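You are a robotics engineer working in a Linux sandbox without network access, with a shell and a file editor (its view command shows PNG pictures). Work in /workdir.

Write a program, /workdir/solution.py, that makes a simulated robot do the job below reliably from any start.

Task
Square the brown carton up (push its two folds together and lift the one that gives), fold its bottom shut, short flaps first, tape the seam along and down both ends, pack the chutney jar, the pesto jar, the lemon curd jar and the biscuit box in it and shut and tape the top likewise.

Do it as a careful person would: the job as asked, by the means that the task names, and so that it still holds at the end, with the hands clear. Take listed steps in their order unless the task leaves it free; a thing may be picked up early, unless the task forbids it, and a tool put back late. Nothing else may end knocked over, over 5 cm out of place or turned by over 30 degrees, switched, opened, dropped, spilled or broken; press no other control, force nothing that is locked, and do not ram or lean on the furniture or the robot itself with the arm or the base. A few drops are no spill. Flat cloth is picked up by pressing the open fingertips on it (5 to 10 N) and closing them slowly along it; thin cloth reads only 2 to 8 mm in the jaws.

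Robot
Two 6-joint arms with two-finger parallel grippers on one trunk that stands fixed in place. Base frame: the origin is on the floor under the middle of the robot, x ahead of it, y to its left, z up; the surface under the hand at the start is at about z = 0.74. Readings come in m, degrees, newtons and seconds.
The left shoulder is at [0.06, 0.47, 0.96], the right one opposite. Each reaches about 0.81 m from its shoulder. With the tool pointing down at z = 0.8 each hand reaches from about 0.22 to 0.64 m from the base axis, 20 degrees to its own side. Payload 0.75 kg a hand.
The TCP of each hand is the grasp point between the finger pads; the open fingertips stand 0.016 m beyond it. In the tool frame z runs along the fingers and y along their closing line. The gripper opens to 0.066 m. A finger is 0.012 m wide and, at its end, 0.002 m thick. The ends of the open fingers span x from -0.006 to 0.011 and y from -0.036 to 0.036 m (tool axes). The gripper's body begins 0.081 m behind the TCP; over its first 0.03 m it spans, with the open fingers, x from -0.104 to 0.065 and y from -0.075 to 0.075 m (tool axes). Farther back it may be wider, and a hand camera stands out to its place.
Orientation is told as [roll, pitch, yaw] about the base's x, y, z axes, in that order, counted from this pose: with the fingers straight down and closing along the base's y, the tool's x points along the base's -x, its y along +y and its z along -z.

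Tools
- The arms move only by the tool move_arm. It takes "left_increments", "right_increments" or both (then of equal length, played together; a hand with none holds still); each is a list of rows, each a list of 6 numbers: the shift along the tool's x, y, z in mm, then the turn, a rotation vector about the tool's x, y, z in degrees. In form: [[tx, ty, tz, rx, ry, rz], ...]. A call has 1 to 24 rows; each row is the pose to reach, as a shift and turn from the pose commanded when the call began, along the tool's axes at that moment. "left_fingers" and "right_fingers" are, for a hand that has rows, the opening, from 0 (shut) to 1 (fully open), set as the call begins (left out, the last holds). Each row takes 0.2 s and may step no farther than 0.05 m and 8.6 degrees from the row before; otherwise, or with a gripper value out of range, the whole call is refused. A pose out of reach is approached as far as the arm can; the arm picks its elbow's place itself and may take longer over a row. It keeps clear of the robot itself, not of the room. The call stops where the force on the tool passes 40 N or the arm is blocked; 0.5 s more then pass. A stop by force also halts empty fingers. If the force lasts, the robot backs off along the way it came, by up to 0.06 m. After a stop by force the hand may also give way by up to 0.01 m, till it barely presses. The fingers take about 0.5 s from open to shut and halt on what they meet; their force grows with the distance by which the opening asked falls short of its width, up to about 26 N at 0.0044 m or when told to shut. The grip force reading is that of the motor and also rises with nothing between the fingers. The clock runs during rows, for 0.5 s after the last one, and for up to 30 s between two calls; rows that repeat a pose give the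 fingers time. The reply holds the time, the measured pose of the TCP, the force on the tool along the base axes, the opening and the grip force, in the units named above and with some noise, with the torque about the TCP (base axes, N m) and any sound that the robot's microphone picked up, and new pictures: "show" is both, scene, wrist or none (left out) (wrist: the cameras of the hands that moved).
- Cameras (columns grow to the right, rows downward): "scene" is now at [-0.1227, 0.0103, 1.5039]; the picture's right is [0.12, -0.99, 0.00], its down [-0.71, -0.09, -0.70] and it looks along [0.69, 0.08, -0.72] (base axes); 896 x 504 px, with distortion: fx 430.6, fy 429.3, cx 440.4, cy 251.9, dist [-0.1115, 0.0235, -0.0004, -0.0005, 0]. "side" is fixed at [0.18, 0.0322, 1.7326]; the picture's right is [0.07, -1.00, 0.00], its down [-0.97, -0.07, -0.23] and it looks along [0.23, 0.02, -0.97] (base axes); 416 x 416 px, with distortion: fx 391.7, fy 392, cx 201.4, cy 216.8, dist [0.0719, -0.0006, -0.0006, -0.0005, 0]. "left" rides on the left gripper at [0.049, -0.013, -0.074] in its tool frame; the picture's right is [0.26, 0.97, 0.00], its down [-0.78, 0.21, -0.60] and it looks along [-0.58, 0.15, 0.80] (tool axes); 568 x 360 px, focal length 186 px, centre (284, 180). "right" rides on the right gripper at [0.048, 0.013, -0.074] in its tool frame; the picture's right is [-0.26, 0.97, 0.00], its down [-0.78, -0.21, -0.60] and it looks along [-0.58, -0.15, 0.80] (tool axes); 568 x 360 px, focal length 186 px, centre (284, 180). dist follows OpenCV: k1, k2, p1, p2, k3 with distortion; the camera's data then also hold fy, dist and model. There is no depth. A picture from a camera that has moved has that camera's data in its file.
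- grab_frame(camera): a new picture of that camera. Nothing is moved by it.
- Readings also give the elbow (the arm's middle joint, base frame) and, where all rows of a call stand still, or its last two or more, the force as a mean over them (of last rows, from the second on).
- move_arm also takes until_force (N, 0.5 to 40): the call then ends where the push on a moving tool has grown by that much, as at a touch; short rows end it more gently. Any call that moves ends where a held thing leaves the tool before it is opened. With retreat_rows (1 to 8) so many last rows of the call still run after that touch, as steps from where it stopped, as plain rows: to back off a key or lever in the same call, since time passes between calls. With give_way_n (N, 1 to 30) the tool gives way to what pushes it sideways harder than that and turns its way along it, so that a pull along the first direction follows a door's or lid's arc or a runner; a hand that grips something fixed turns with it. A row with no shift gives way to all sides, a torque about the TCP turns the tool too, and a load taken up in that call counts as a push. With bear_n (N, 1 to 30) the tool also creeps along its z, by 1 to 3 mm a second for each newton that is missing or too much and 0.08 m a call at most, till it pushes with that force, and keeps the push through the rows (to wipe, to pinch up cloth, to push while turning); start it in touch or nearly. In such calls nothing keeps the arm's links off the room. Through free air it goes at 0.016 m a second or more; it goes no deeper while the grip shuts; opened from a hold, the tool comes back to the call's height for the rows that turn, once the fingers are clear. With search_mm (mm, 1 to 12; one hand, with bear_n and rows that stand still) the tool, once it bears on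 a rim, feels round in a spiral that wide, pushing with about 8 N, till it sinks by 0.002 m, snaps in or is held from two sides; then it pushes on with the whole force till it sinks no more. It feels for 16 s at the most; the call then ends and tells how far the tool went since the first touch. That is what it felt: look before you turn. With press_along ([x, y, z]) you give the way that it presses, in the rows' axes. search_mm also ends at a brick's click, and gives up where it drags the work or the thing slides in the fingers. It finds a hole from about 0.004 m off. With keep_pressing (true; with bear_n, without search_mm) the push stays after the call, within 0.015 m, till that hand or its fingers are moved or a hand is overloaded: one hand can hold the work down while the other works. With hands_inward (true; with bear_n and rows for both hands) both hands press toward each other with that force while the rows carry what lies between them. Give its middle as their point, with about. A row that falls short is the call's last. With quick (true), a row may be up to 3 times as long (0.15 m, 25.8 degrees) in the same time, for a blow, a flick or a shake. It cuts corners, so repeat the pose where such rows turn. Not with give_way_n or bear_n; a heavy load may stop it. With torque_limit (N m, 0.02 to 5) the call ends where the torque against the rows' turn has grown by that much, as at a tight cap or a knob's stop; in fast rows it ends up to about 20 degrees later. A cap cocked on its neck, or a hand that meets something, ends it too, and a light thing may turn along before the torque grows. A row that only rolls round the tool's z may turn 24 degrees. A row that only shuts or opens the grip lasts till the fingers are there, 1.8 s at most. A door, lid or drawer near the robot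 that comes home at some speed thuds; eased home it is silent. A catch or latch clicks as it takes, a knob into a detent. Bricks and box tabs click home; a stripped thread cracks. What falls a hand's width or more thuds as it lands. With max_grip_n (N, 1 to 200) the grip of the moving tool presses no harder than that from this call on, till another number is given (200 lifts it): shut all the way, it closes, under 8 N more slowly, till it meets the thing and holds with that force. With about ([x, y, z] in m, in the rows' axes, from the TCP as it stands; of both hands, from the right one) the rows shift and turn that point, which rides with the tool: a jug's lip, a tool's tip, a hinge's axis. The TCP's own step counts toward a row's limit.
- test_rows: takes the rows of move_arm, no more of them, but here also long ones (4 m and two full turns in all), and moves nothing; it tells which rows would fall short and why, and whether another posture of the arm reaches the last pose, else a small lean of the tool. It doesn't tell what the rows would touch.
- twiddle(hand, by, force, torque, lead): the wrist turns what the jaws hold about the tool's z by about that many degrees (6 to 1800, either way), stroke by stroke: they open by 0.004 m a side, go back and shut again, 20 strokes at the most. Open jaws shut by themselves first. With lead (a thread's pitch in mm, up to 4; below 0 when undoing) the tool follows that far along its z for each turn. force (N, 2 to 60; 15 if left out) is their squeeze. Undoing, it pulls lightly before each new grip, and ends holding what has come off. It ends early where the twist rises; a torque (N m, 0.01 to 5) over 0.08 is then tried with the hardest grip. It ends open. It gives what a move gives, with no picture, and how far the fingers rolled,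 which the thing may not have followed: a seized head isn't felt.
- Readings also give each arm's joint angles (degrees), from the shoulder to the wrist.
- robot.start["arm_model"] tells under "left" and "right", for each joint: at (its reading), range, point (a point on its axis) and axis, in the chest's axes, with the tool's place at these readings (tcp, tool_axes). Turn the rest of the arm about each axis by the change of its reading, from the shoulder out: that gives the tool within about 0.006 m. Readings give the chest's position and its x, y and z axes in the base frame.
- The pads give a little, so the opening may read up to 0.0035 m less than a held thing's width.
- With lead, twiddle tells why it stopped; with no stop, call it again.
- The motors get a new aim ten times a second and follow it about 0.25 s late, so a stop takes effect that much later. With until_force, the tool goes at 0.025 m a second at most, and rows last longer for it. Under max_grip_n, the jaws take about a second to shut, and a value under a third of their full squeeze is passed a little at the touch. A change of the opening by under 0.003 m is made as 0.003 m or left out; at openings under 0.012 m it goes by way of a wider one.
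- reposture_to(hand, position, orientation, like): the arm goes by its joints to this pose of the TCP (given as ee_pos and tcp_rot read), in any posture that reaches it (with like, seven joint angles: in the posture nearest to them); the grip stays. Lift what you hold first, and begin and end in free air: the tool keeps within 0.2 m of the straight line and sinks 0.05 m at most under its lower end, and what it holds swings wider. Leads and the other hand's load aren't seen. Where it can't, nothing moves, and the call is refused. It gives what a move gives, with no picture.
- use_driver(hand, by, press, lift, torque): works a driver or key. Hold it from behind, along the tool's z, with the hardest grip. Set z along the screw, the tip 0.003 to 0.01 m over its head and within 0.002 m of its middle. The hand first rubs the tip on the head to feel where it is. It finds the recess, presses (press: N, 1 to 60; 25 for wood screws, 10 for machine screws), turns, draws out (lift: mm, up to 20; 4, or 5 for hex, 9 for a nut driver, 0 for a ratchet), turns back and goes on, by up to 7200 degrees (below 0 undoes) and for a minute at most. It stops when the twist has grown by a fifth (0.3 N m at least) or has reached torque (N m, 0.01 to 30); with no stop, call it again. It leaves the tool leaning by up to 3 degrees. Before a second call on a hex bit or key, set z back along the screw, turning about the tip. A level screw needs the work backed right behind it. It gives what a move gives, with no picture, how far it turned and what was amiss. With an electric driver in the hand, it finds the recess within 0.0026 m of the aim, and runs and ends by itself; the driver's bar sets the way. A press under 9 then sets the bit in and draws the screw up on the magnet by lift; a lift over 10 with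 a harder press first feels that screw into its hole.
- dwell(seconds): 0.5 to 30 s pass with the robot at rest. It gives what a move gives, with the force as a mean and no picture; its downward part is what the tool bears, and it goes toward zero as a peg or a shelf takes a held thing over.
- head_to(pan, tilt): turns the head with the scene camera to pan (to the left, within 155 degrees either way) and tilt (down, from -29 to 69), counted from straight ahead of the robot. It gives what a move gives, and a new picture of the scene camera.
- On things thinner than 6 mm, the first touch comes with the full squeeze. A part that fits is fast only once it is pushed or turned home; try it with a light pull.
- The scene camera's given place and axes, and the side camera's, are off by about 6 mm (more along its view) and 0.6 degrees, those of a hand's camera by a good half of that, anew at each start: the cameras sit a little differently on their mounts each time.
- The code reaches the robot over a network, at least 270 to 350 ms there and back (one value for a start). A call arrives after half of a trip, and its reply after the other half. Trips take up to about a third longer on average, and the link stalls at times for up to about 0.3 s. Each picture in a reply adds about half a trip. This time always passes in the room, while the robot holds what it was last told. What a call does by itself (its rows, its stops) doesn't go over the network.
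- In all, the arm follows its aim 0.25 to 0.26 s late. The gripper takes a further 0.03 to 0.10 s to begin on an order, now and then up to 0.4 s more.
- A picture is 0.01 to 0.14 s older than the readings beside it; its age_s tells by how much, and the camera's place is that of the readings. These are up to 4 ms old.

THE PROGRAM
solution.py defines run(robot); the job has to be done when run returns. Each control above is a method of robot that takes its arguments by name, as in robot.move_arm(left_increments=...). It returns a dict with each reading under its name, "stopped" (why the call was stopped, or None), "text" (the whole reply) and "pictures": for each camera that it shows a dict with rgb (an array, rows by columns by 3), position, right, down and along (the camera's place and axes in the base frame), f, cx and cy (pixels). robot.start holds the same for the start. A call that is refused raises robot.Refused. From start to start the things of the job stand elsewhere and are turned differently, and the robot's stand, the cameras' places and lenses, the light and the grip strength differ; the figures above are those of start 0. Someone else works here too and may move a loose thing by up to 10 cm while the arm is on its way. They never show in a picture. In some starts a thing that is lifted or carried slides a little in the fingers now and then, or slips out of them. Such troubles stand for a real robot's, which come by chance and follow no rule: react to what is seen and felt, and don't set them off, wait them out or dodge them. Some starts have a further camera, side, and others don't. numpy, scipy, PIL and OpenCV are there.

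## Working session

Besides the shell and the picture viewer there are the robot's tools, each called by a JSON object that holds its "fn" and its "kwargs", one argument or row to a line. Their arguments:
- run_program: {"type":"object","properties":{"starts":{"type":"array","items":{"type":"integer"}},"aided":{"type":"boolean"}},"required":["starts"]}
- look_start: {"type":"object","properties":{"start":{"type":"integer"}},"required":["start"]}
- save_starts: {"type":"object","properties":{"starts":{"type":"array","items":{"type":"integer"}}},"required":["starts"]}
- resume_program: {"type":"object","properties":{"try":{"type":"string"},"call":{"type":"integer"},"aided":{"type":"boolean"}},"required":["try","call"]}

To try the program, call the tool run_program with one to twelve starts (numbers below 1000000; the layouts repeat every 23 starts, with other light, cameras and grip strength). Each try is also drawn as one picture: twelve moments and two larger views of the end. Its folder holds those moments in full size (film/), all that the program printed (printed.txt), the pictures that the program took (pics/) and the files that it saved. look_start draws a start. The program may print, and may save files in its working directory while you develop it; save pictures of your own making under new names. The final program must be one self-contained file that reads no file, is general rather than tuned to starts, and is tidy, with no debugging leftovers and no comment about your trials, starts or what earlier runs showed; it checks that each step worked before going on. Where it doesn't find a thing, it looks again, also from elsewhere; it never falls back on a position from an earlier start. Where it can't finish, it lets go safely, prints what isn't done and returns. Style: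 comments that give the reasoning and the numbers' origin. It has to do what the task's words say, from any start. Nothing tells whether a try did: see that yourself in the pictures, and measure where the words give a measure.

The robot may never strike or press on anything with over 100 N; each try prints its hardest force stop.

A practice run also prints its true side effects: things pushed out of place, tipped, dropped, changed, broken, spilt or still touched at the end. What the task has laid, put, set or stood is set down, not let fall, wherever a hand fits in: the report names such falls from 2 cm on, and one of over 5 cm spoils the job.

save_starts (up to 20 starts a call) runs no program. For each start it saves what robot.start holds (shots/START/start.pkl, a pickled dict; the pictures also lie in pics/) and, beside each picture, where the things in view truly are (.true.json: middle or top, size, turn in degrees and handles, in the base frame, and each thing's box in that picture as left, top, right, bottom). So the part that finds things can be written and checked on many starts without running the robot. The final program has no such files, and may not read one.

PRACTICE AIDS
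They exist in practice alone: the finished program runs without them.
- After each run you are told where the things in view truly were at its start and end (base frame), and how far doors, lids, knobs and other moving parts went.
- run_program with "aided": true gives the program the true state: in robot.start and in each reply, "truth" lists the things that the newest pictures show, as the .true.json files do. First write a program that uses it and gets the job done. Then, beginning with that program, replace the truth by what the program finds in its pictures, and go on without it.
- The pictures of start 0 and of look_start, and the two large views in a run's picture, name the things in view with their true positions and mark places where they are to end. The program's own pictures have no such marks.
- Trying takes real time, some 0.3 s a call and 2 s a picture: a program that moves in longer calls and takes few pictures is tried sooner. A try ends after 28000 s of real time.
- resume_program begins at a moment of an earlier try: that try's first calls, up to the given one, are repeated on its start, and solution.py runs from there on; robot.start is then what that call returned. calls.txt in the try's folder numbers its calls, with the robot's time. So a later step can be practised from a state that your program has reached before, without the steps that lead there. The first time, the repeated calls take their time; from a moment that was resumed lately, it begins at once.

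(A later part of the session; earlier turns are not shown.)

View /workdir/v/m.png

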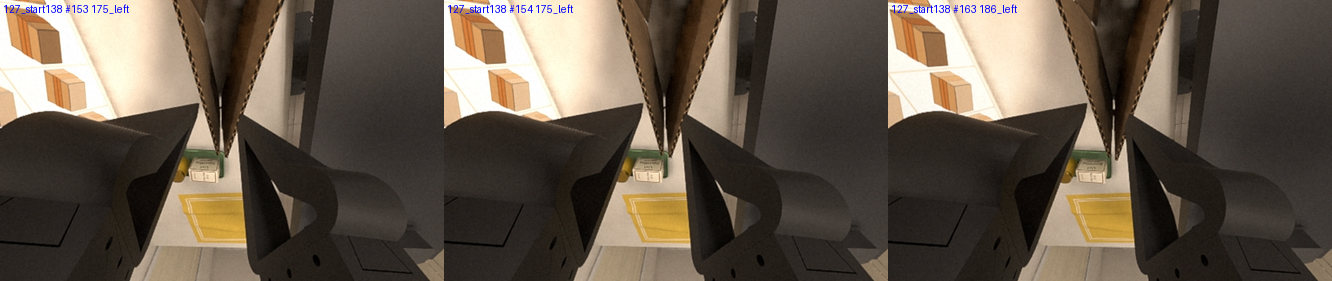

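```bash
cd /workdir && wc -l src/*.py && cat src/a_core.py
```

```text
   370 src/a_core.py
   318 src/b_vision.py
   150 src/b_vision2.py
   201 src/c_room.py
   397 src/d_square.py
   257 src/e_flaps.py
   315 src/f_tape.py
   110 src/g_turn.py
   192 src/h_pack.py
    82 src/z_run.py
  2392 total
import collections
import contextlib
import functools
import itertools
import re
import warnings

import cv2
import numpy as np
from scipy import ndimage, optimize
from scipy.spatial.transform import Rotation

warnings.filterwarnings("ignore", message="Gimbal lock")


class Failed(Exception):
    """A step did not work."""


class Stopped(Failed):
    """The robot ended a move early: by force, blocked, or because a held thing left the hand."""


# ----------------------------------------------------------------------------
# Geometry.  A pose is a pair (position, rotation matrix) in the base frame.
# ----------------------------------------------------------------------------
X, Y, Z = np.eye(3)
FINGERS_DOWN = np.diag([-1.0, 1.0, -1.0])


def vec(*parts):
    return np.array(parts, float)


def unit(v):
    return np.asarray(v, float) / np.linalg.norm(v)


def flat(v):
    return np.asarray(v, float) * (1, 1, 0)


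def heading(degrees):
    return vec(np.cos(np.radians(degrees)), np.sin(np.radians(degrees)), 0)


def bearing(v):
    return float(np.degrees(np.arctan2(v[1], v[0])))


def wrap(degrees, period=360):
    return (degrees + period / 2) % period - period / 2


def spin(degrees):
    return cv2.Rodrigues(np.radians(vec(*degrees)))[0]


def turn(axis, degrees):
    return spin(unit(axis) * degrees)


def rotvec(matrix):
    return np.degrees(Rotation.from_matrix(matrix).as_rotvec())


def tool_axes(along, back):
    """Tool frame whose fingers point `along` and whose x (the camera's side) is nearest to `back`."""
    z = unit(along)
    x = unit(back - (back @ z) * z)
    return np.column_stack([x, np.cross(z, x), z])


def leaning(toward, tilt):
    """Fingers `tilt` degrees up from straight down toward a level direction, camera below."""
    s, c = np.sin(np.radians(tilt)), np.cos(np.radians(tilt))
    return tool_axes(toward * s - Z * c, -toward * c - Z * s)


TIP = 0.016  # the fingertips stand this far beyond the TCP


def tips_at(point, axes):
    return point - axes[:, 2] * TIP, axes


# ----------------------------------------------------------------------------
# The arms.  Link lengths and joint ranges are those of robot.start["arm_model"].
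# ----------------------------------------------------------------------------
UPPER_ARM = vec(0.05955, 0, 0.3)
FOREARM, HAND = 0.3, 0.1998
REACH = 0.596  # from shoulder to wrist, 1 cm short of the straight arm
RANGES = np.array([[-175, 175], [-104, 70], [2, 178], [-175, 175], [-105, 126], [-175, 175]], float)
STIFFNESS = vec(84, 265, 240, 64, 120, 20)  # N m / rad, from the force readings while pressing


class Arm:
    """Kinematics of one arm, and the command that brings its soft joints to a wanted pose."""

    def __init__(self, name):
        self.name = name
        self.sign = 1 if name == "right" else -1
        self.shoulder = vec(0.06, -0.47 * self.sign, 0.96)
        self.nose = Z * TIP  # the point that pushes, in the tool's frame
        self.load = 0.0, self.nose  # weight (N) and middle of what the hand holds
        self.offsets = np.zeros(6)  # true joint angles minus read ones, see calibrate()

    def read(self, reply):
        name = self.name
        axes = Rotation.from_euler("xyz", reply[name + "_tcp_rot"], degrees=True).as_matrix()
        self.told = vec(*reply[name + "_ee_pos"]), axes @ FINGERS_DOWN
        self.told_joints = np.delete(vec(*reply[name + "_joint angles"]), 2)
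        self.pose = self.corrected(self.told, self.told_joints, self.offsets)
        self.joints = self.told_joints + self.offsets
        self.force = vec(*reply[name + "_wrist_force"])
        self.gap = reply[name + "_finger_gap"]

    def corrected(self, pose, q, offsets):
        """Where a thing on the hand truly is that is told to be at `pose` with the joints reading q."""
        told, true = self.chain(q)[2], self.chain(q + offsets)[2]
        change = true[1] @ told[1].T
        return true[0] + change @ (pose[0] - told[0]), change @ pose[1]

    def take_stock(self):
        """Begin anew from where the arm is."""
        self.goal, self.goal_joints = self.pose, self.joints
        self.lean = np.zeros(6)
        self.trim = np.zeros(6)
        self.push = np.zeros(3)

    def lose_command(self):
        """The command is about the pose that is read; `lost` stays set till it is known for sure."""
        self.take_stock()
        self.sent, self.lost = self.told, True

    def chain(self, q):
        """Elbow, wrist and tool pose at these joint angles."""
        axes = turn(Z, self.sign * q[0]) @ turn(Y, q[1])
        elbow = self.shoulder + axes @ UPPER_ARM
        axes = axes @ turn(Y, q[2] - 90)
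        wrist = elbow + axes[:, 0] * FOREARM
        axes = axes @ turn(X, self.sign * q[3]) @ turn(Y, q[4]) @ turn(X, self.sign * q[5])
        return elbow, wrist, (wrist + axes[:, 0] * HAND, axes[:, ::-1] * (-1, 1, 1))

    def postures(self, pose):
        """The two elbow-up solutions (wrist plain, wrist flipped), or none when out of reach."""
        position, axes = pose
        wrist = position - axes[:, 2] * HAND - self.shoulder
        upper, span, out = np.linalg.norm(UPPER_ARM), np.linalg.norm(wrist), np.hypot(*wrist[:2])
        cosine = (upper ** 2 + span ** 2 - FOREARM ** 2) / (2 * upper * span)
        if abs(cosine) > 1:
            return []
        rise = np.arctan2(wrist[2], out) + np.arccos(cosine)
        slope = np.degrees(np.arctan2(wrist[2] - upper * np.sin(rise), out - upper * np.cos(rise)))
        shoulder = 90 - np.degrees(rise + np.arctan2(UPPER_ARM[0], UPPER_ARM[2]))
        forearm = turn(Z, bearing(wrist)) @ turn(Y, -slope)
        a, b, c = Rotation.from_matrix(forearm.T @ (axes * (-1, 1, 1))[:, ::-1]).as_euler("XYX", degrees=True)
        arm = self.sign * bearing(wrist), shoulder, 90 - slope - shoulder
        return [vec(*arm, self.sign * a, b, self.sign * c),
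                vec(*arm, wrap(self.sign * a + 180), -b, wrap(self.sign * c + 180))]

    def posture(self, pose):
        """The posture with the plain wrist, which all steps use."""
        found = self.postures(self.within_reach(pose))
        if not found or room(found[0] - self.offsets) < 0:
            raise Failed(f"the {self.name} arm cannot reach {np.round(pose[0], 3)}")
        return found[0]

    def span(self, pose):
        return np.linalg.norm(pose[0] - pose[1][:, 2] * HAND - self.shoulder)

    def within_reach(self, pose):
        """The pose, its wrist swung about the fingertips toward the shoulder as far as the arm's length asks."""
        tips = pose[0] + pose[1][:, 2] * TIP
        for lean in range(50):
            leant = tips_at(tips, turn(np.cross(pose[1][:, 2], tips - self.shoulder), lean) @ pose[1])
            if self.span(leant) <= REACH:
                break
        return leant

    def nearest(self, pose, q):
        """The posture that a continuous motion from q takes; rolls may run past their ranges."""
        found = [q + wrap(p - q) for p in self.postures(pose)]
        return min(found, key=lambda p: np.abs(p - q).sum()) if found else None

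    def bending(self, pose):
        """By how many degrees shoulder or elbow turn on the way from the goal to this pose."""
        q = self.nearest(pose, self.goal_joints)
        return 0 if q is None else abs(q - self.goal_joints)[:3].max()

    def aim(self, pose):
        """Make `pose` the goal and return the command for it: goal plus sag plus friction lag."""
        q = self.nearest(pose, self.goal_joints)
        if q is None or room(q - self.offsets) < 0:
            raise Failed(f"the {self.name} arm cannot reach {np.round(pose[0], 3)}")
        self.lean = np.clip(self.lean + (q - self.goal_joints) / 0.2, -1, 1)
        self.trim = self.trim * np.exp(-np.linalg.norm(pose[0] - self.goal[0]) / 0.15)  # it only holds where it was measured
        self.goal, self.goal_joints = pose, q
        # Fitted to the joint readings in free air: gravity pulls shoulder and elbow down, and a moving
        # joint trails by its friction, which in the shoulder grows with the hand's lever (degrees).
        lever = np.linalg.norm(flat(pose[0] - pose[1][:, 2] * HAND * 0.6 - self.shoulder))
        sag = vec(0, 2.75 * lever - 0.25, 0.5, 0, 0, 0)
        friction = vec(0.15, 1.8 * lever - 0.05, 0.53, 0.2, 0.22, 0.22)
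        give = self.give(q, self.push, self.nose) + self.give(q, Z * self.load[0], self.load[1])
        command = q - self.offsets - sag + self.lean * friction + self.trim + give
        return self.chain(np.clip(command, *RANGES.T))[2]

    def give(self, q, force, point):
        """By how many degrees the joints must be sent past q for this point of the tool to exert this force."""
        if not force.any():
            return 0
        points = [pose[0] + pose[1] @ point for *_, pose in map(self.chain, [q, *(q + np.eye(6) * 0.1)])]
        return np.degrees((points[1:] - points[0]) @ force / np.radians(0.1) / STIFFNESS)

    @property
    def lag(self):
        """How far the tool has stayed behind its goal: about 2 mm in free air, more against a thing."""
        return self.goal[0] - self.pose[0]

    @property
    def tips(self):
        return self.pose[0] + self.pose[1][:, 2] * TIP

    def shifted(self, by):
        return self.goal[0] + by, self.goal[1]


def room(q):
    """Degrees left to the nearest joint limit."""
    return float(np.minimum(q - RANGES[:, 0], RANGES[:, 1] - q).min())


def between(start, end, count):
    swing = Rotation.from_matrix(start[1].T @ end[1]).as_rotvec()
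    return [(start[0] + (end[0] - start[0]) * t, start[1] @ Rotation.from_rotvec(swing * t).as_matrix())
            for t in np.arange(1, count + 1) / count]


def increment(base, pose):
    return [*map(float, base[1].T @ (pose[0] - base[0]) * 1000), *map(float, rotvec(base[1].T @ pose[1]))]


class Body:
    """Both arms, moved by poses in the base frame."""

    def __init__(self, robot):
        self.robot = robot
        self.left, self.right = self.arms = Arm("left"), Arm("right")
        self.heard = []
        for arm in self.arms:
            arm.read(robot.start)
            arm.lose_command()

    def call(self, name, **arguments):
        reply = getattr(self.robot, name)(**arguments)
        if "left_ee_pos" in reply:
            for arm in self.arms:
                arm.read(reply)
        for line in reply["text"].splitlines():
            if line.startswith("heard"):
                self.heard += re.findall("rip|snap|thud", line)
        return reply

    def reposture(self, arm, q):
        """Go to these joint angles by the robot's own planner, which also makes the command known."""
        arm.goal_joints, arm.lean, arm.trim = q, np.zeros(6), np.zeros(6)
        position, axes = arm.aim(arm.chain(q)[2])
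        self.call("reposture_to", hand=arm.name, position=position.tolist(), like=np.insert(q, 2, 0).tolist(),
                  orientation=Rotation.from_matrix(axes @ FINGERS_DOWN).as_euler("xyz", degrees=True).tolist())
        arm.sent, arm.lost = (position, axes), False

    def move(self, paths, step=0.03, swing=6.0, fingers=None, push=None, rest=0, **options):
        """Play {arm: pose or list of poses} together.

        step (m) and swing (degrees) limit a row of 0.2 s, as do 4 N and 6 degrees in shoulder or elbow (faster,
        their friction reads as 40 N); rest adds rows that stand still; push is {arm: force} that the fingertips
        are to exert from the first of the poses on.
        """
        fingers, push = fingers or {}, push or {}
        paths = {arm: [arm.within_reach(pose) for pose in ([path] if isinstance(path, tuple) else path)]
                 for arm, path in paths.items()}
        for arm in (*fingers, *push):
            paths.setdefault(arm, [arm.goal])
        rows = {arm: [] for arm in paths}
        for i in range(max(map(len, paths.values()))):
            ends = {arm: path[min(i, len(path) - 1)] for arm, path in paths.items()}
            gains = {arm: push.get(arm, arm.push) - arm.push for arm in paths}
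            count = int(np.ceil(max(max(np.linalg.norm(end[0] - arm.goal[0]) / step, np.linalg.norm(gains[arm]) / 4,
                                        np.linalg.norm(rotvec(arm.goal[1].T @ end[1])) / swing, arm.bending(end) / 6, 1)
                                    for arm, end in ends.items()) - 1e-6))
            for arm, end in ends.items():
                for pose in between(arm.goal, end, count):
                    arm.push = arm.push + gains[arm] / count
                    rows[arm].append(arm.aim(pose))
        self.send({arm: poses + poses[-1:] * rest for arm, poses in rows.items()}, fingers, **options)

    def send(self, commands, fingers=None, **options):
        """Send {arm: commanded poses}, with rows added where a step is over the robot's limit."""
        rows = {arm: [arm.sent] for arm in commands}
        for poses in zip(*commands.values()):
            steps = [increment(rows[arm][-1], pose) for arm, pose in zip(rows, poses)]
            count = 1 + int(max(max(np.linalg.norm(step[:3]) / 49, np.linalg.norm(step[3:]) / 8.4) for step in steps))
            for arm, pose in zip(rows, poses):
                rows[arm] += between(rows[arm][-1], pose, count)
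        for first in range(1, len(next(iter(rows.values()))), 24):
            arguments = dict(options)
            for arm, poses in rows.items():
                arguments[arm.name + "_increments"] = [increment(arm.sent, pose) for pose in poses[first:first + 24]]
                if fingers and arm in fingers and first == 1:
                    arguments[arm.name + "_fingers"] = float(fingers[arm])
            reply = self.call("move_arm", **arguments)
            for arm, poses in rows.items():
                arm.sent = poses[first:first + 24][-1]
            stopped = reply["stopped"] or ("out of reach" if "out of reach" in reply["text"] else None)
            if stopped:
                row = re.search(r"row (\d+) \((\w+) hand", stopped)
                for arm in self.arms:
                    arm.lose_command()
                    if row and row[2] != arm.name and arm in rows:  # the other moving hand keeps that row's command
                        arm.sent = rows[arm][:first + int(row[1])][-1]
                raise Stopped(stopped.split(";")[0].split(" (the readings")[0])

    def settle(self, *arms):
        """In free air: take out what the readings show to be left of the error."""
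        rows = {}
        for arm in arms:
            error = arm.goal_joints - arm.nearest(arm.pose, arm.goal_joints)
            error[3:] *= abs(arm.goal_joints[4]) > 12  # a straight wrist's rolls are ill-defined
            lean = np.clip(arm.lean + error / 0.2, -1, 1)
            arm.lean, arm.trim = lean, np.clip(arm.trim + 0.8 * error, -2.5, 2.5)
            rows[arm] = [arm.aim(arm.goal)]
        self.send(rows)

    def place(self, paths, **options):
        """Move through free air and settle."""
        self.move(paths, **options)
        self.settle(*paths)

    def grip(self, fingers, **options):
        for arm in fingers:
            arm.lean = np.zeros(6)  # the moving fingers shake the joints loose, which would then run on by up to 7 mm
        self.move({arm: arm.goal for arm in fingers})
        self.move({}, fingers=fingers, rest=3, **options)  # only rows without any shift wait for the fingers

    def travel(self, targets, **options):
        """Go by the joints to {arm: joint angles or pose}; the caller sees to it that the way is free."""
        targets = {arm: arm.posture(aim) if isinstance(aim, tuple) else aim for arm, aim in targets.items()}
        count = max(np.max(np.abs(q - arm.goal_joints) / (3.5, 3, 4, 5, 4, 6)) for arm, q in targets.items())
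        shares = np.linspace(0, 1, int(count) + 2)[1:]
        self.move({arm: [arm.chain(arm.goal_joints + (q - arm.goal_joints) * t)[2] for t in shares]
                   for arm, q in targets.items()}, step=0.045, swing=7.5, **options)
        for arm in targets:
            if arm.lost:
                self.reposture(arm, arm.goal_joints)

    def feel(self, ways, reach, lag=0.004, step=0.004):
        """Advance {arm: direction} in steps till each arm trails by `lag`, so touches something.

        The pose readings are steady, while the force readings carry up to 15 N of friction; only the upward
        one, with about 5 N, is of use too.  Returns the arms that touched within `reach`.
        """
        ways, touched = dict(ways), []
        for _ in range(int(np.ceil(reach / step))):
            self.move({arm: arm.shifted(way * step) for arm, way in ways.items()})
            for arm in [arm for arm, way in ways.items() if arm.lag @ way > lag or -arm.force[2] * way[2] > 12]:
                touched.append(arm)
                del ways[arm]
            if not ways:
                break
        return touched
```

```bash
cd /workdir && cat src/f_tape.py
```

```text
# ----------------------------------------------------------------------------
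# Taping.  Lifted by the front of its handle, the gun swings nose down between the pads till the handle's tail
# rests against the gripper, after 46 to 54 degrees.  That is its seat.
# ----------------------------------------------------------------------------
SEAT = 49.0


def seated(seat):
    """The held gun in the tool's frame: its axes (nose, left, the roller's axle) and the middle of its roller."""
    axes = turn(Y, -seat) @ np.diag([1.0, -1.0, -1.0])
    return axes, axes @ vec(0.202, -0.033, 0.011)


def holds_gun(arm):
    return 0.018 < arm.gap < 0.04  # the handle reads 22 mm, and more when it is askew


def gun_grasp(arm, gun, lift=0.0):
    """The hand on the lying gun's handle, or on the way up from it, on which the roller stays put.

    The hand leans a little to keep the wrist bent, and turns off the handle's line where the wrist's range ends.
    """
    point, nose = flat(gun.front) - gun.nose * 0.03, gun.nose
    for skew in sorted(range(-14, 15), key=abs):
        way = turn(Z, skew) @ nose
        axes = tool_axes(leaning(way, 8)[:, 2], way)
        low, high = (arm.postures(arm.within_reach((point + Z * (TABLE + z), axes)))[0] for z in (0.026, 0.25))
        if min(room(low - arm.offsets), room(high - arm.offsets)) > 3.5 and low[5] * high[5] > 0:
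            return point + nose * np.interp(lift, (0.03, 0.12), (0, 0.04)) + Z * (TABLE + 0.026 + lift), axes
    raise Failed("the right hand cannot reach the tape gun")


def take_gun(job):
    body = job.body
    left, right = body.arms
    seam, push = left.goal, left.push
    for _ in range(4):
        body.travel({right: ASIDE}, fingers={right: 1})
        job.seek_gun()
        body.travel({right: (gun_grasp(right, job.gun)[0] + Z * 0.17, gun_grasp(right, job.gun)[1])})
        found = find_gun(job.eyes.look("right"), job.gun.front, 0.2)
        if found is None or found.side != 1 or np.linalg.norm(flat(found.front - job.gun.front)) > 0.025:
            continue
        job.gun = found
        point, axes = gun_grasp(right, found)
        body.travel({right: (point + Z * 0.05, axes)})
        body.place({right: (point, axes)}, step=0.012)
        body.grip({right: 0}, max_grip_n=11)  # in a hard grip it would not swing
        if holds_gun(right):
            job.gun_home = job.gun_home or found
            right.load = 2.0, seated(SEAT)[1] / 2
            try:
                body.move({right: [gun_grasp(right, found, lift) for lift in (0.06, 0.12, 0.22)]}, step=0.012, rest=3)
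            except Stopped:  # the gun has slipped out, and the stop has taken the left hand's push off the seam
                body.reposture(left, left.posture((seam[0] + Z * 0.012, seam[1])))
                body.move({left: seam}, push={left: push}, step=0.004)
            body.grip({right: 0}, max_grip_n=200)
            if holds_gun(right):
                right.nose = seated(SEAT)[1]
                return
        right.load = 0.0, Z
        body.grip({right: 1}, max_grip_n=200)
        body.move({right: (flat(right.goal[0]) + Z * 0.95, right.goal[1])})
    raise Failed("the right hand does not get hold of the tape gun")


def return_gun(job):
    body, right = job.body, job.body.right
    q = right.posture(gun_grasp(right, job.gun_home, 0.22))
    body.travel({right: vec(q[0], *right.goal_joints[1:])})  # the gun stands out by 0.2 m: it turns far from the carton
    body.travel({right: q}, rest=2)
    right.nose, right.load = Z * TIP, (0.0, Z)
    body.move({right: [gun_grasp(right, job.gun_home, lift) for lift in (0.12, 0.06, 0.002)]}, step=0.01)
    body.grip({right: 1})
    job.gun, job.gun_home = job.gun_home, None
    body.move({right: right.shifted(Z * 0.15)})
    body.travel({right: PARKED})


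def on_handle(point, nose, camera, pitch, roll=0):
    """The hand across the gun's handle, camera toward the nose (1) or the tail (-1), leaning toward the nose by `pitch`."""
    return point, turn(nose, roll) @ tool_axes(leaning(nose, pitch)[:, 2], nose * camera)


def bring_gun_home(job):
    """Take the fallen gun near its tail, from where it hangs straight down, and lay it in its place with the roll up."""
    body, right = job.body, job.body.right
    (front, nose, side), home = job.gun, job.gun_home
    behind, length = 0.09, 0.28  # from the grip to the handle's front, and to 2 cm beyond the nose

    def arc(front, nose, angle, stretch):
        """The grip's place with the gun raised by this angle.  Its nose is always drawn: pushed, it would jam."""
        cosine, sine = heading(angle)[:2]
        return flat(front) + nose * (stretch * length * (1 - cosine) - behind) + Z * (TABLE + 0.024 + length * sine)

    def rising(angle, camera, pitch, roll):
        stretch = np.clip(((GUN_SIDE - front) @ nose + behind) / length, -0.3, 0.6)
        return on_handle(arc(front, nose, angle, stretch), nose, camera, pitch * (1 - angle / 90), roll * (1 - angle / 90))

    def wrist_room(*poses):
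        return min(room(right.postures(right.within_reach(pose))[0]) for pose in poses) * 0.003

    obstacles, face = gun_posts(*job.gun), side or 1
    grasp = max(itertools.product((-face, face), range(-40, 41, 10), range(-24, 25, 12)), key=lambda grasp: min(
        0.02, leeway(right, rising(0, *grasp), obstacles, job.carton), wrist_room(rising(90, *grasp)))
        - (abs(grasp[1]) + abs(grasp[2])) * 1e-5)
    point, axes = rising(0, *grasp)
    body.travel({right: (point + Z * 0.12, axes)}, fingers={right: 1})
    body.move({right: (point + Z * 0.05, axes)})
    body.place({right: (point, axes)}, step=0.012)
    body.grip({right: 0}, max_grip_n=11)
    try:
        if not holds_gun(right):
            return
        body.move({right: [rising(angle, *grasp) for angle in range(15, 91, 15)]}, step=0.015)
        # The face that was up now looks the way that the nose did.  The gun is drawn down well within reach and
        # then slid into place; the wrist's range may ask for a skew.
        ways = [[on_handle(arc(home.front - way * max(0, home.front[0] - 0.46) * (angle > 2), way, angle, 1.1), way,
                           grasp[0] * face, min(angle * 0.8, 40)) for angle in range(82, 0, -10)]
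                for way in (turn(Z, skew) @ home.nose for skew in (0, -7, 7, -14, 14))]
        way = max(ways, key=lambda poses: min(0.015, wrist_room(*poses)))
        body.travel({right: (way[-2][0] + Z * (length - 0.04), way[-1][1])}, rest=3)
        body.grip({right: 0}, max_grip_n=200)  # now the nose goes along as the hand leans
        body.move({right: way}, step=0.012)
        if not side:  # on edge, it topples from 26 degrees on
            body.move({right: (way[-1][0] + Z * 0.025, turn(home.nose, 50) @ way[-1][1])})
    finally:
        body.grip({right: 1}, max_grip_n=200)
        body.move({right: [backed(right.goal, 0.05), (flat(right.goal[0]) + Z * max(0.97, right.goal[0][2]), right.goal[1])]})


def view_gun(job):
    """See from above how the gun lies.  All of it shows only where it lies across the hand camera's picture."""
    body, right = job.body, job.body.right
    body.travel({right: ASIDE}, fingers={right: 1})
    spot = job.seek("tape gun", lambda view: find_red(view, GUN_SIDE, 0.4), right, GUN_SIDE)
    out = flat(spot - right.shoulder)
    over = flat(right.shoulder) + unit(out) * min(np.linalg.norm(out), 0.54) + Z * 0.98  # farther out, the hand would lean
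    for swing in (90, 30, -30, -90):
        back = turn(Z, swing) @ -unit(out)
        body.travel({right: tips_at(over + back * 0.02, tool_axes(-Z, back))})
        found = find_gun(job.eyes.look("right"), spot, 0.3)
        if found and abs(found.nose @ back) < 0.65:
            return found
    raise Failed("the fallen tape gun does not look as it should")


def recover_gun(job):
    """After the gun has slipped out of the hand: put it back where it was."""
    for _ in range(4):
        job.gun, home = view_gun(job), job.gun_home
        if job.gun.side == 1 and np.linalg.norm(job.gun.front - home.front) < 0.035 and job.gun.nose @ home.nose > 0.95:
            job.gun_home = None
            return job.body.travel({job.body.right: PARKED})
        bring_gun_home(job)
    raise Failed("the fallen tape gun is not back in its place")


def roller_at(carton, seat, along, height, slope, roll=0.0):
    """The hand's pose that has the roller's middle `along` the seam and `height` over the shut flaps.

    The handle stands `slope` degrees up from the way of travel; `roll` turns the gun about the seam.
    """
    a, s = carton.along, carton.side
    gun, roller = seated(seat)
    nose = -turn(s, -slope) @ a
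    axes = turn(a, roll) @ np.column_stack([nose, np.cross(s, nose), s]) @ gun.T
    return carton.lid + a * along + Z * height - axes @ roller, axes


def find_seat(job, seat):
    """See where the held gun's tape is, from a guess of the seat: a degree of swing moves it by 3 mm.

    The tape is a band 48 mm wide, with a log ratio of red to blue of 0.9 and more where card has 0.7.  Seen
    aslant, it seems 4 to 8 mm farther right than it is.  That is left in, as the gun can only swing to the right.
    """
    point, axes = job.body.right.pose
    gun, roller = seated(seat)
    nose, left, axle = (axes @ gun).T
    colours = job.eyes.look().strip(point + axes @ roller - left * 0.01 - nose * 0.012, -nose, axle, 0.025)
    tint = np.clip(np.median(colours[..., 0] - colours[..., 2], 0), 0.3, 0.9)
    band = np.correlate(tint, np.repeat((-1 / 16, 0, 1 / 45, 0, -1 / 16), (8, 4, 45, 4, 8)), "valid")
    if band.max() < 0.35 or band.argmax() in (0, len(band) - 1):
        return None
    return seat - (band.argmax() - len(band) // 2) / 3.2


def lay_tape(job):
    """Lay the tape up the far wall, along the seam and down the near wall, and cut it there.

    The roller (12 mm radius) touches a wall 115 mm from the middle.  The gun lays tape only while its handle
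    is within 110 degrees of the way of travel and the roller presses with some 5 N; it is heard to rip off
    the roll.
    """
    body = job.body
    left, right = body.arms
    carton = squared(job.locate(HELD, guess=job.carton.but(upper=90)))
    a, s = carton.along, carton.side
    point, axes = roller_at(carton, SEAT, -0.145, 0.02, 112, -14)
    body.travel({right: (point + s * 0.13, axes)}, rest=2)
    seat = find_seat(job, SEAT)
    if seat is None:
        raise Failed("the tape gun does not sit in the hand as it should")
    right.nose = seated(seat)[1]

    def roll(*stages, push=None, step=0.005):
        body.move({right: [roller_at(carton, seat, *stage) for stage in stages]}, step=step, swing=3,
                  push=None if push is None else {right: push})

    def level():
        return (right.pose[0] + right.pose[1] @ right.nose - carton.lid)[2]

    # On the far wall a steady push pries the jaws open, so the tape is dabbed on, with the handle as flat as
    # the arm allows: with the wrist more than 0.52 m out, a weak shoulder no longer lifts the gun.  The harder
    # the dab, the farther the roller sinks.
    for slope in range(136, 110, -2):
        pose = roller_at(carton, seat, -0.13, -0.02, slope, -14)
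        if right.span(pose) < 0.57 and np.linalg.norm(flat(backed(pose, HAND)[0] - right.shoulder)) < 0.52:
            break
    roll((-0.14, -0.038, slope, -14), step=0.02)
    body.place({right: roller_at(carton, seat, -0.13, -0.038, slope, -14)})
    for height in (-0.038, -0.021, -0.002):
        for force, sink in ((6, 0), (8, 0.004), (9, 0.009)):
            roll((-0.128, height + sink, slope, -14), push=0 * Z, step=0.01)
            body.heard.clear()
            roll((-0.112, height + sink, slope, -14), push=a * force, step=0.03)
            if body.heard:
                break
    roll((-0.125, 0.002, slope, -14), push=0 * Z)
    roll((-0.118, 0.025, slope - 12, -14), (-0.085, 0.024, 84))  # pressed down sooner, it catches on the edge
    seat = find_seat(job, seat) or seat  # hard dabs swing the gun
    body.place({right: roller_at(carton, seat, -0.085, 0.024, 84)})
    # Pressed down too hard, the hand gives sideways and the gun swings: so the height is found by touch.
    body.feel({right: -Z}, 0.027, lag=0.0015, step=0.003)
    for _ in range(4):
        low = level() - 0.004
        roll((-0.085, low, 84), push=-Z * 4)
        if level() > low + 0.002:
            break
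    else:
        raise Failed("the roller does not meet the carton")
    body.heard.clear()
    roll((-0.005, low, 100))
    if "rip" not in body.heard:
        raise Failed("the tape does not take")

    # Half taped, the flaps stay shut: the left hand leaves the seam and holds the carton by its left edge.
    body.move({left: [left.shifted(Z * 0.03 + a * 0.01), left.shifted(Z * 0.05 + a * 0.05 - s * 0.08),
                      left.shifted(Z * 0.05 + a * 0.05 - s * 0.16)]}, push={left: 0 * Z}, step=0.015)
    point, axes = tips_at(on_flap(carton, LEFT, 90, 0.021, 0.002) - a * 0.035, leaning(turn(Z, 16) @ s, 48))
    body.travel({left: (point + Z * 0.04 - s * 0.05, axes)})
    body.place({left: (point + Z * 0.02, axes)})
    body.move({left: (point, axes)}, push={left: -Z * 8}, step=0.006)

    carton = carton.but(centre=carton.centre - s * 0.007 * (job.passes % 2))  # after a miss, allow for more swing
    job.passes += 1
    roll((0.03, low, 85), (0.06, 0.008, 65), (0.095, 0.008, 47))
    roll((0.13, 0.010, 33), push=-Z)
    # The pressed roller hangs a centimetre and more below its goal.  On the low, upright carton the gripper is
    # rolled up to clear the robot's platform down to a depth of 36 mm; on the high one down, to spare the shoulder.
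    deepest, lean = (0.036, 8) if carton.lower.min() > 45 else (0.04, -8)
    roll((0.135, 0.0, 16, lean), push=0 * Z)
    for depth in np.arange(0.002, 0.04, 0.005):
        roll((0.111, -depth, 16, lean), push=-a * 5)
        if level() < 0.003 - deepest or right.lag[2] < -0.001:
            break
    roll((0.113, -depth - 0.008, 21, lean))
    roll((0.115, -depth - 0.008, 55))  # the blade meets the tape at about 48 degrees
    roll((0.145, -depth, 52), (0.145, 0.06, 60), push=0 * Z, step=0.01)
    body.move({right: right.shifted(s * 0.2 + Z * 0.05)})
    body.move({left: [left.shifted(Z * 0.03), left.shifted(Z * 0.1 - s * 0.08)]}, push={left: 0 * Z}, step=0.012)
    body.travel({left: PARKED})


def taped(view, start, along, across, length):
    """Whether tape lies on every 20 mm of a line: 8 to 18 mm from it, the colour is not that of 30 to 42 mm."""
    colours = view.strip(start, along, across, length)
    cells = colours.reshape(-1, 20, *colours.shape[1:])[:, 6:14].mean(1)
    aside = abs(np.arange(cells.shape[1]) - cells.shape[1] // 2)
    change = cells[:, (aside >= 8) & (aside <= 18)].mean(1) - cells[:, (aside >= 30) & (aside <= 42)].mean(1)
    return np.linalg.norm(change, axis=1).min() > 0.07


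def check_tape(job):
    """Whether tape runs along the whole seam and 40 mm down either end.  The far one takes the hand's camera."""
    body, right = job.body, job.body.right
    carton = squared(job.locate(TAPED, guess=job.carton.but(upper=90)))
    a, s = carton.along, carton.side
    near, far = (carton.lid + a * (LENGTH / 2 + BOARD) * sign for sign in (1, -1))
    scene = job.eyes.look()
    back = unit(s * 0.5 - a)
    body.travel({right: tips_at(far + back * 0.11 + Z * 0.05, leaning(-back, -15))}, fingers={right: 1})
    hand = job.eyes.look("right")
    body.travel({right: PARKED})
    return taped(scene, far + a * BOARD, a, s, LENGTH) and taped(scene, near, -Z, s, 0.04) and taped(hand, far, -Z, s, 0.04)


def seal(job):
    """Fold the upper end shut and tape it, or do what is left of that after a mishap."""
    if job.gun_home:
        recover_gun(job)
    carton = job.locate(STANDING)
    if carton.lower.min() < 45:
        if carton.upper[RIGHT] < 25 and (abs(carton.corner - 90) > 15 or astray(carton, bottom_up(job)) > 0.035):
            square_up(job)
    elif carton.upper.max() < 10:
        draw_to(job, standing(job.free_place(0.34, -0.12, TAPING, 0.065, 0.03), TAPING, shut=True))
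    if not (is_shut(job.carton) and check_tape(job)):
        for step in (fold_flaps, take_gun, lay_tape, return_gun):
            step(job)
        if not check_tape(job):
            raise Failed("the tape does not cover the seam and both ends")
    job.passes = 0
```

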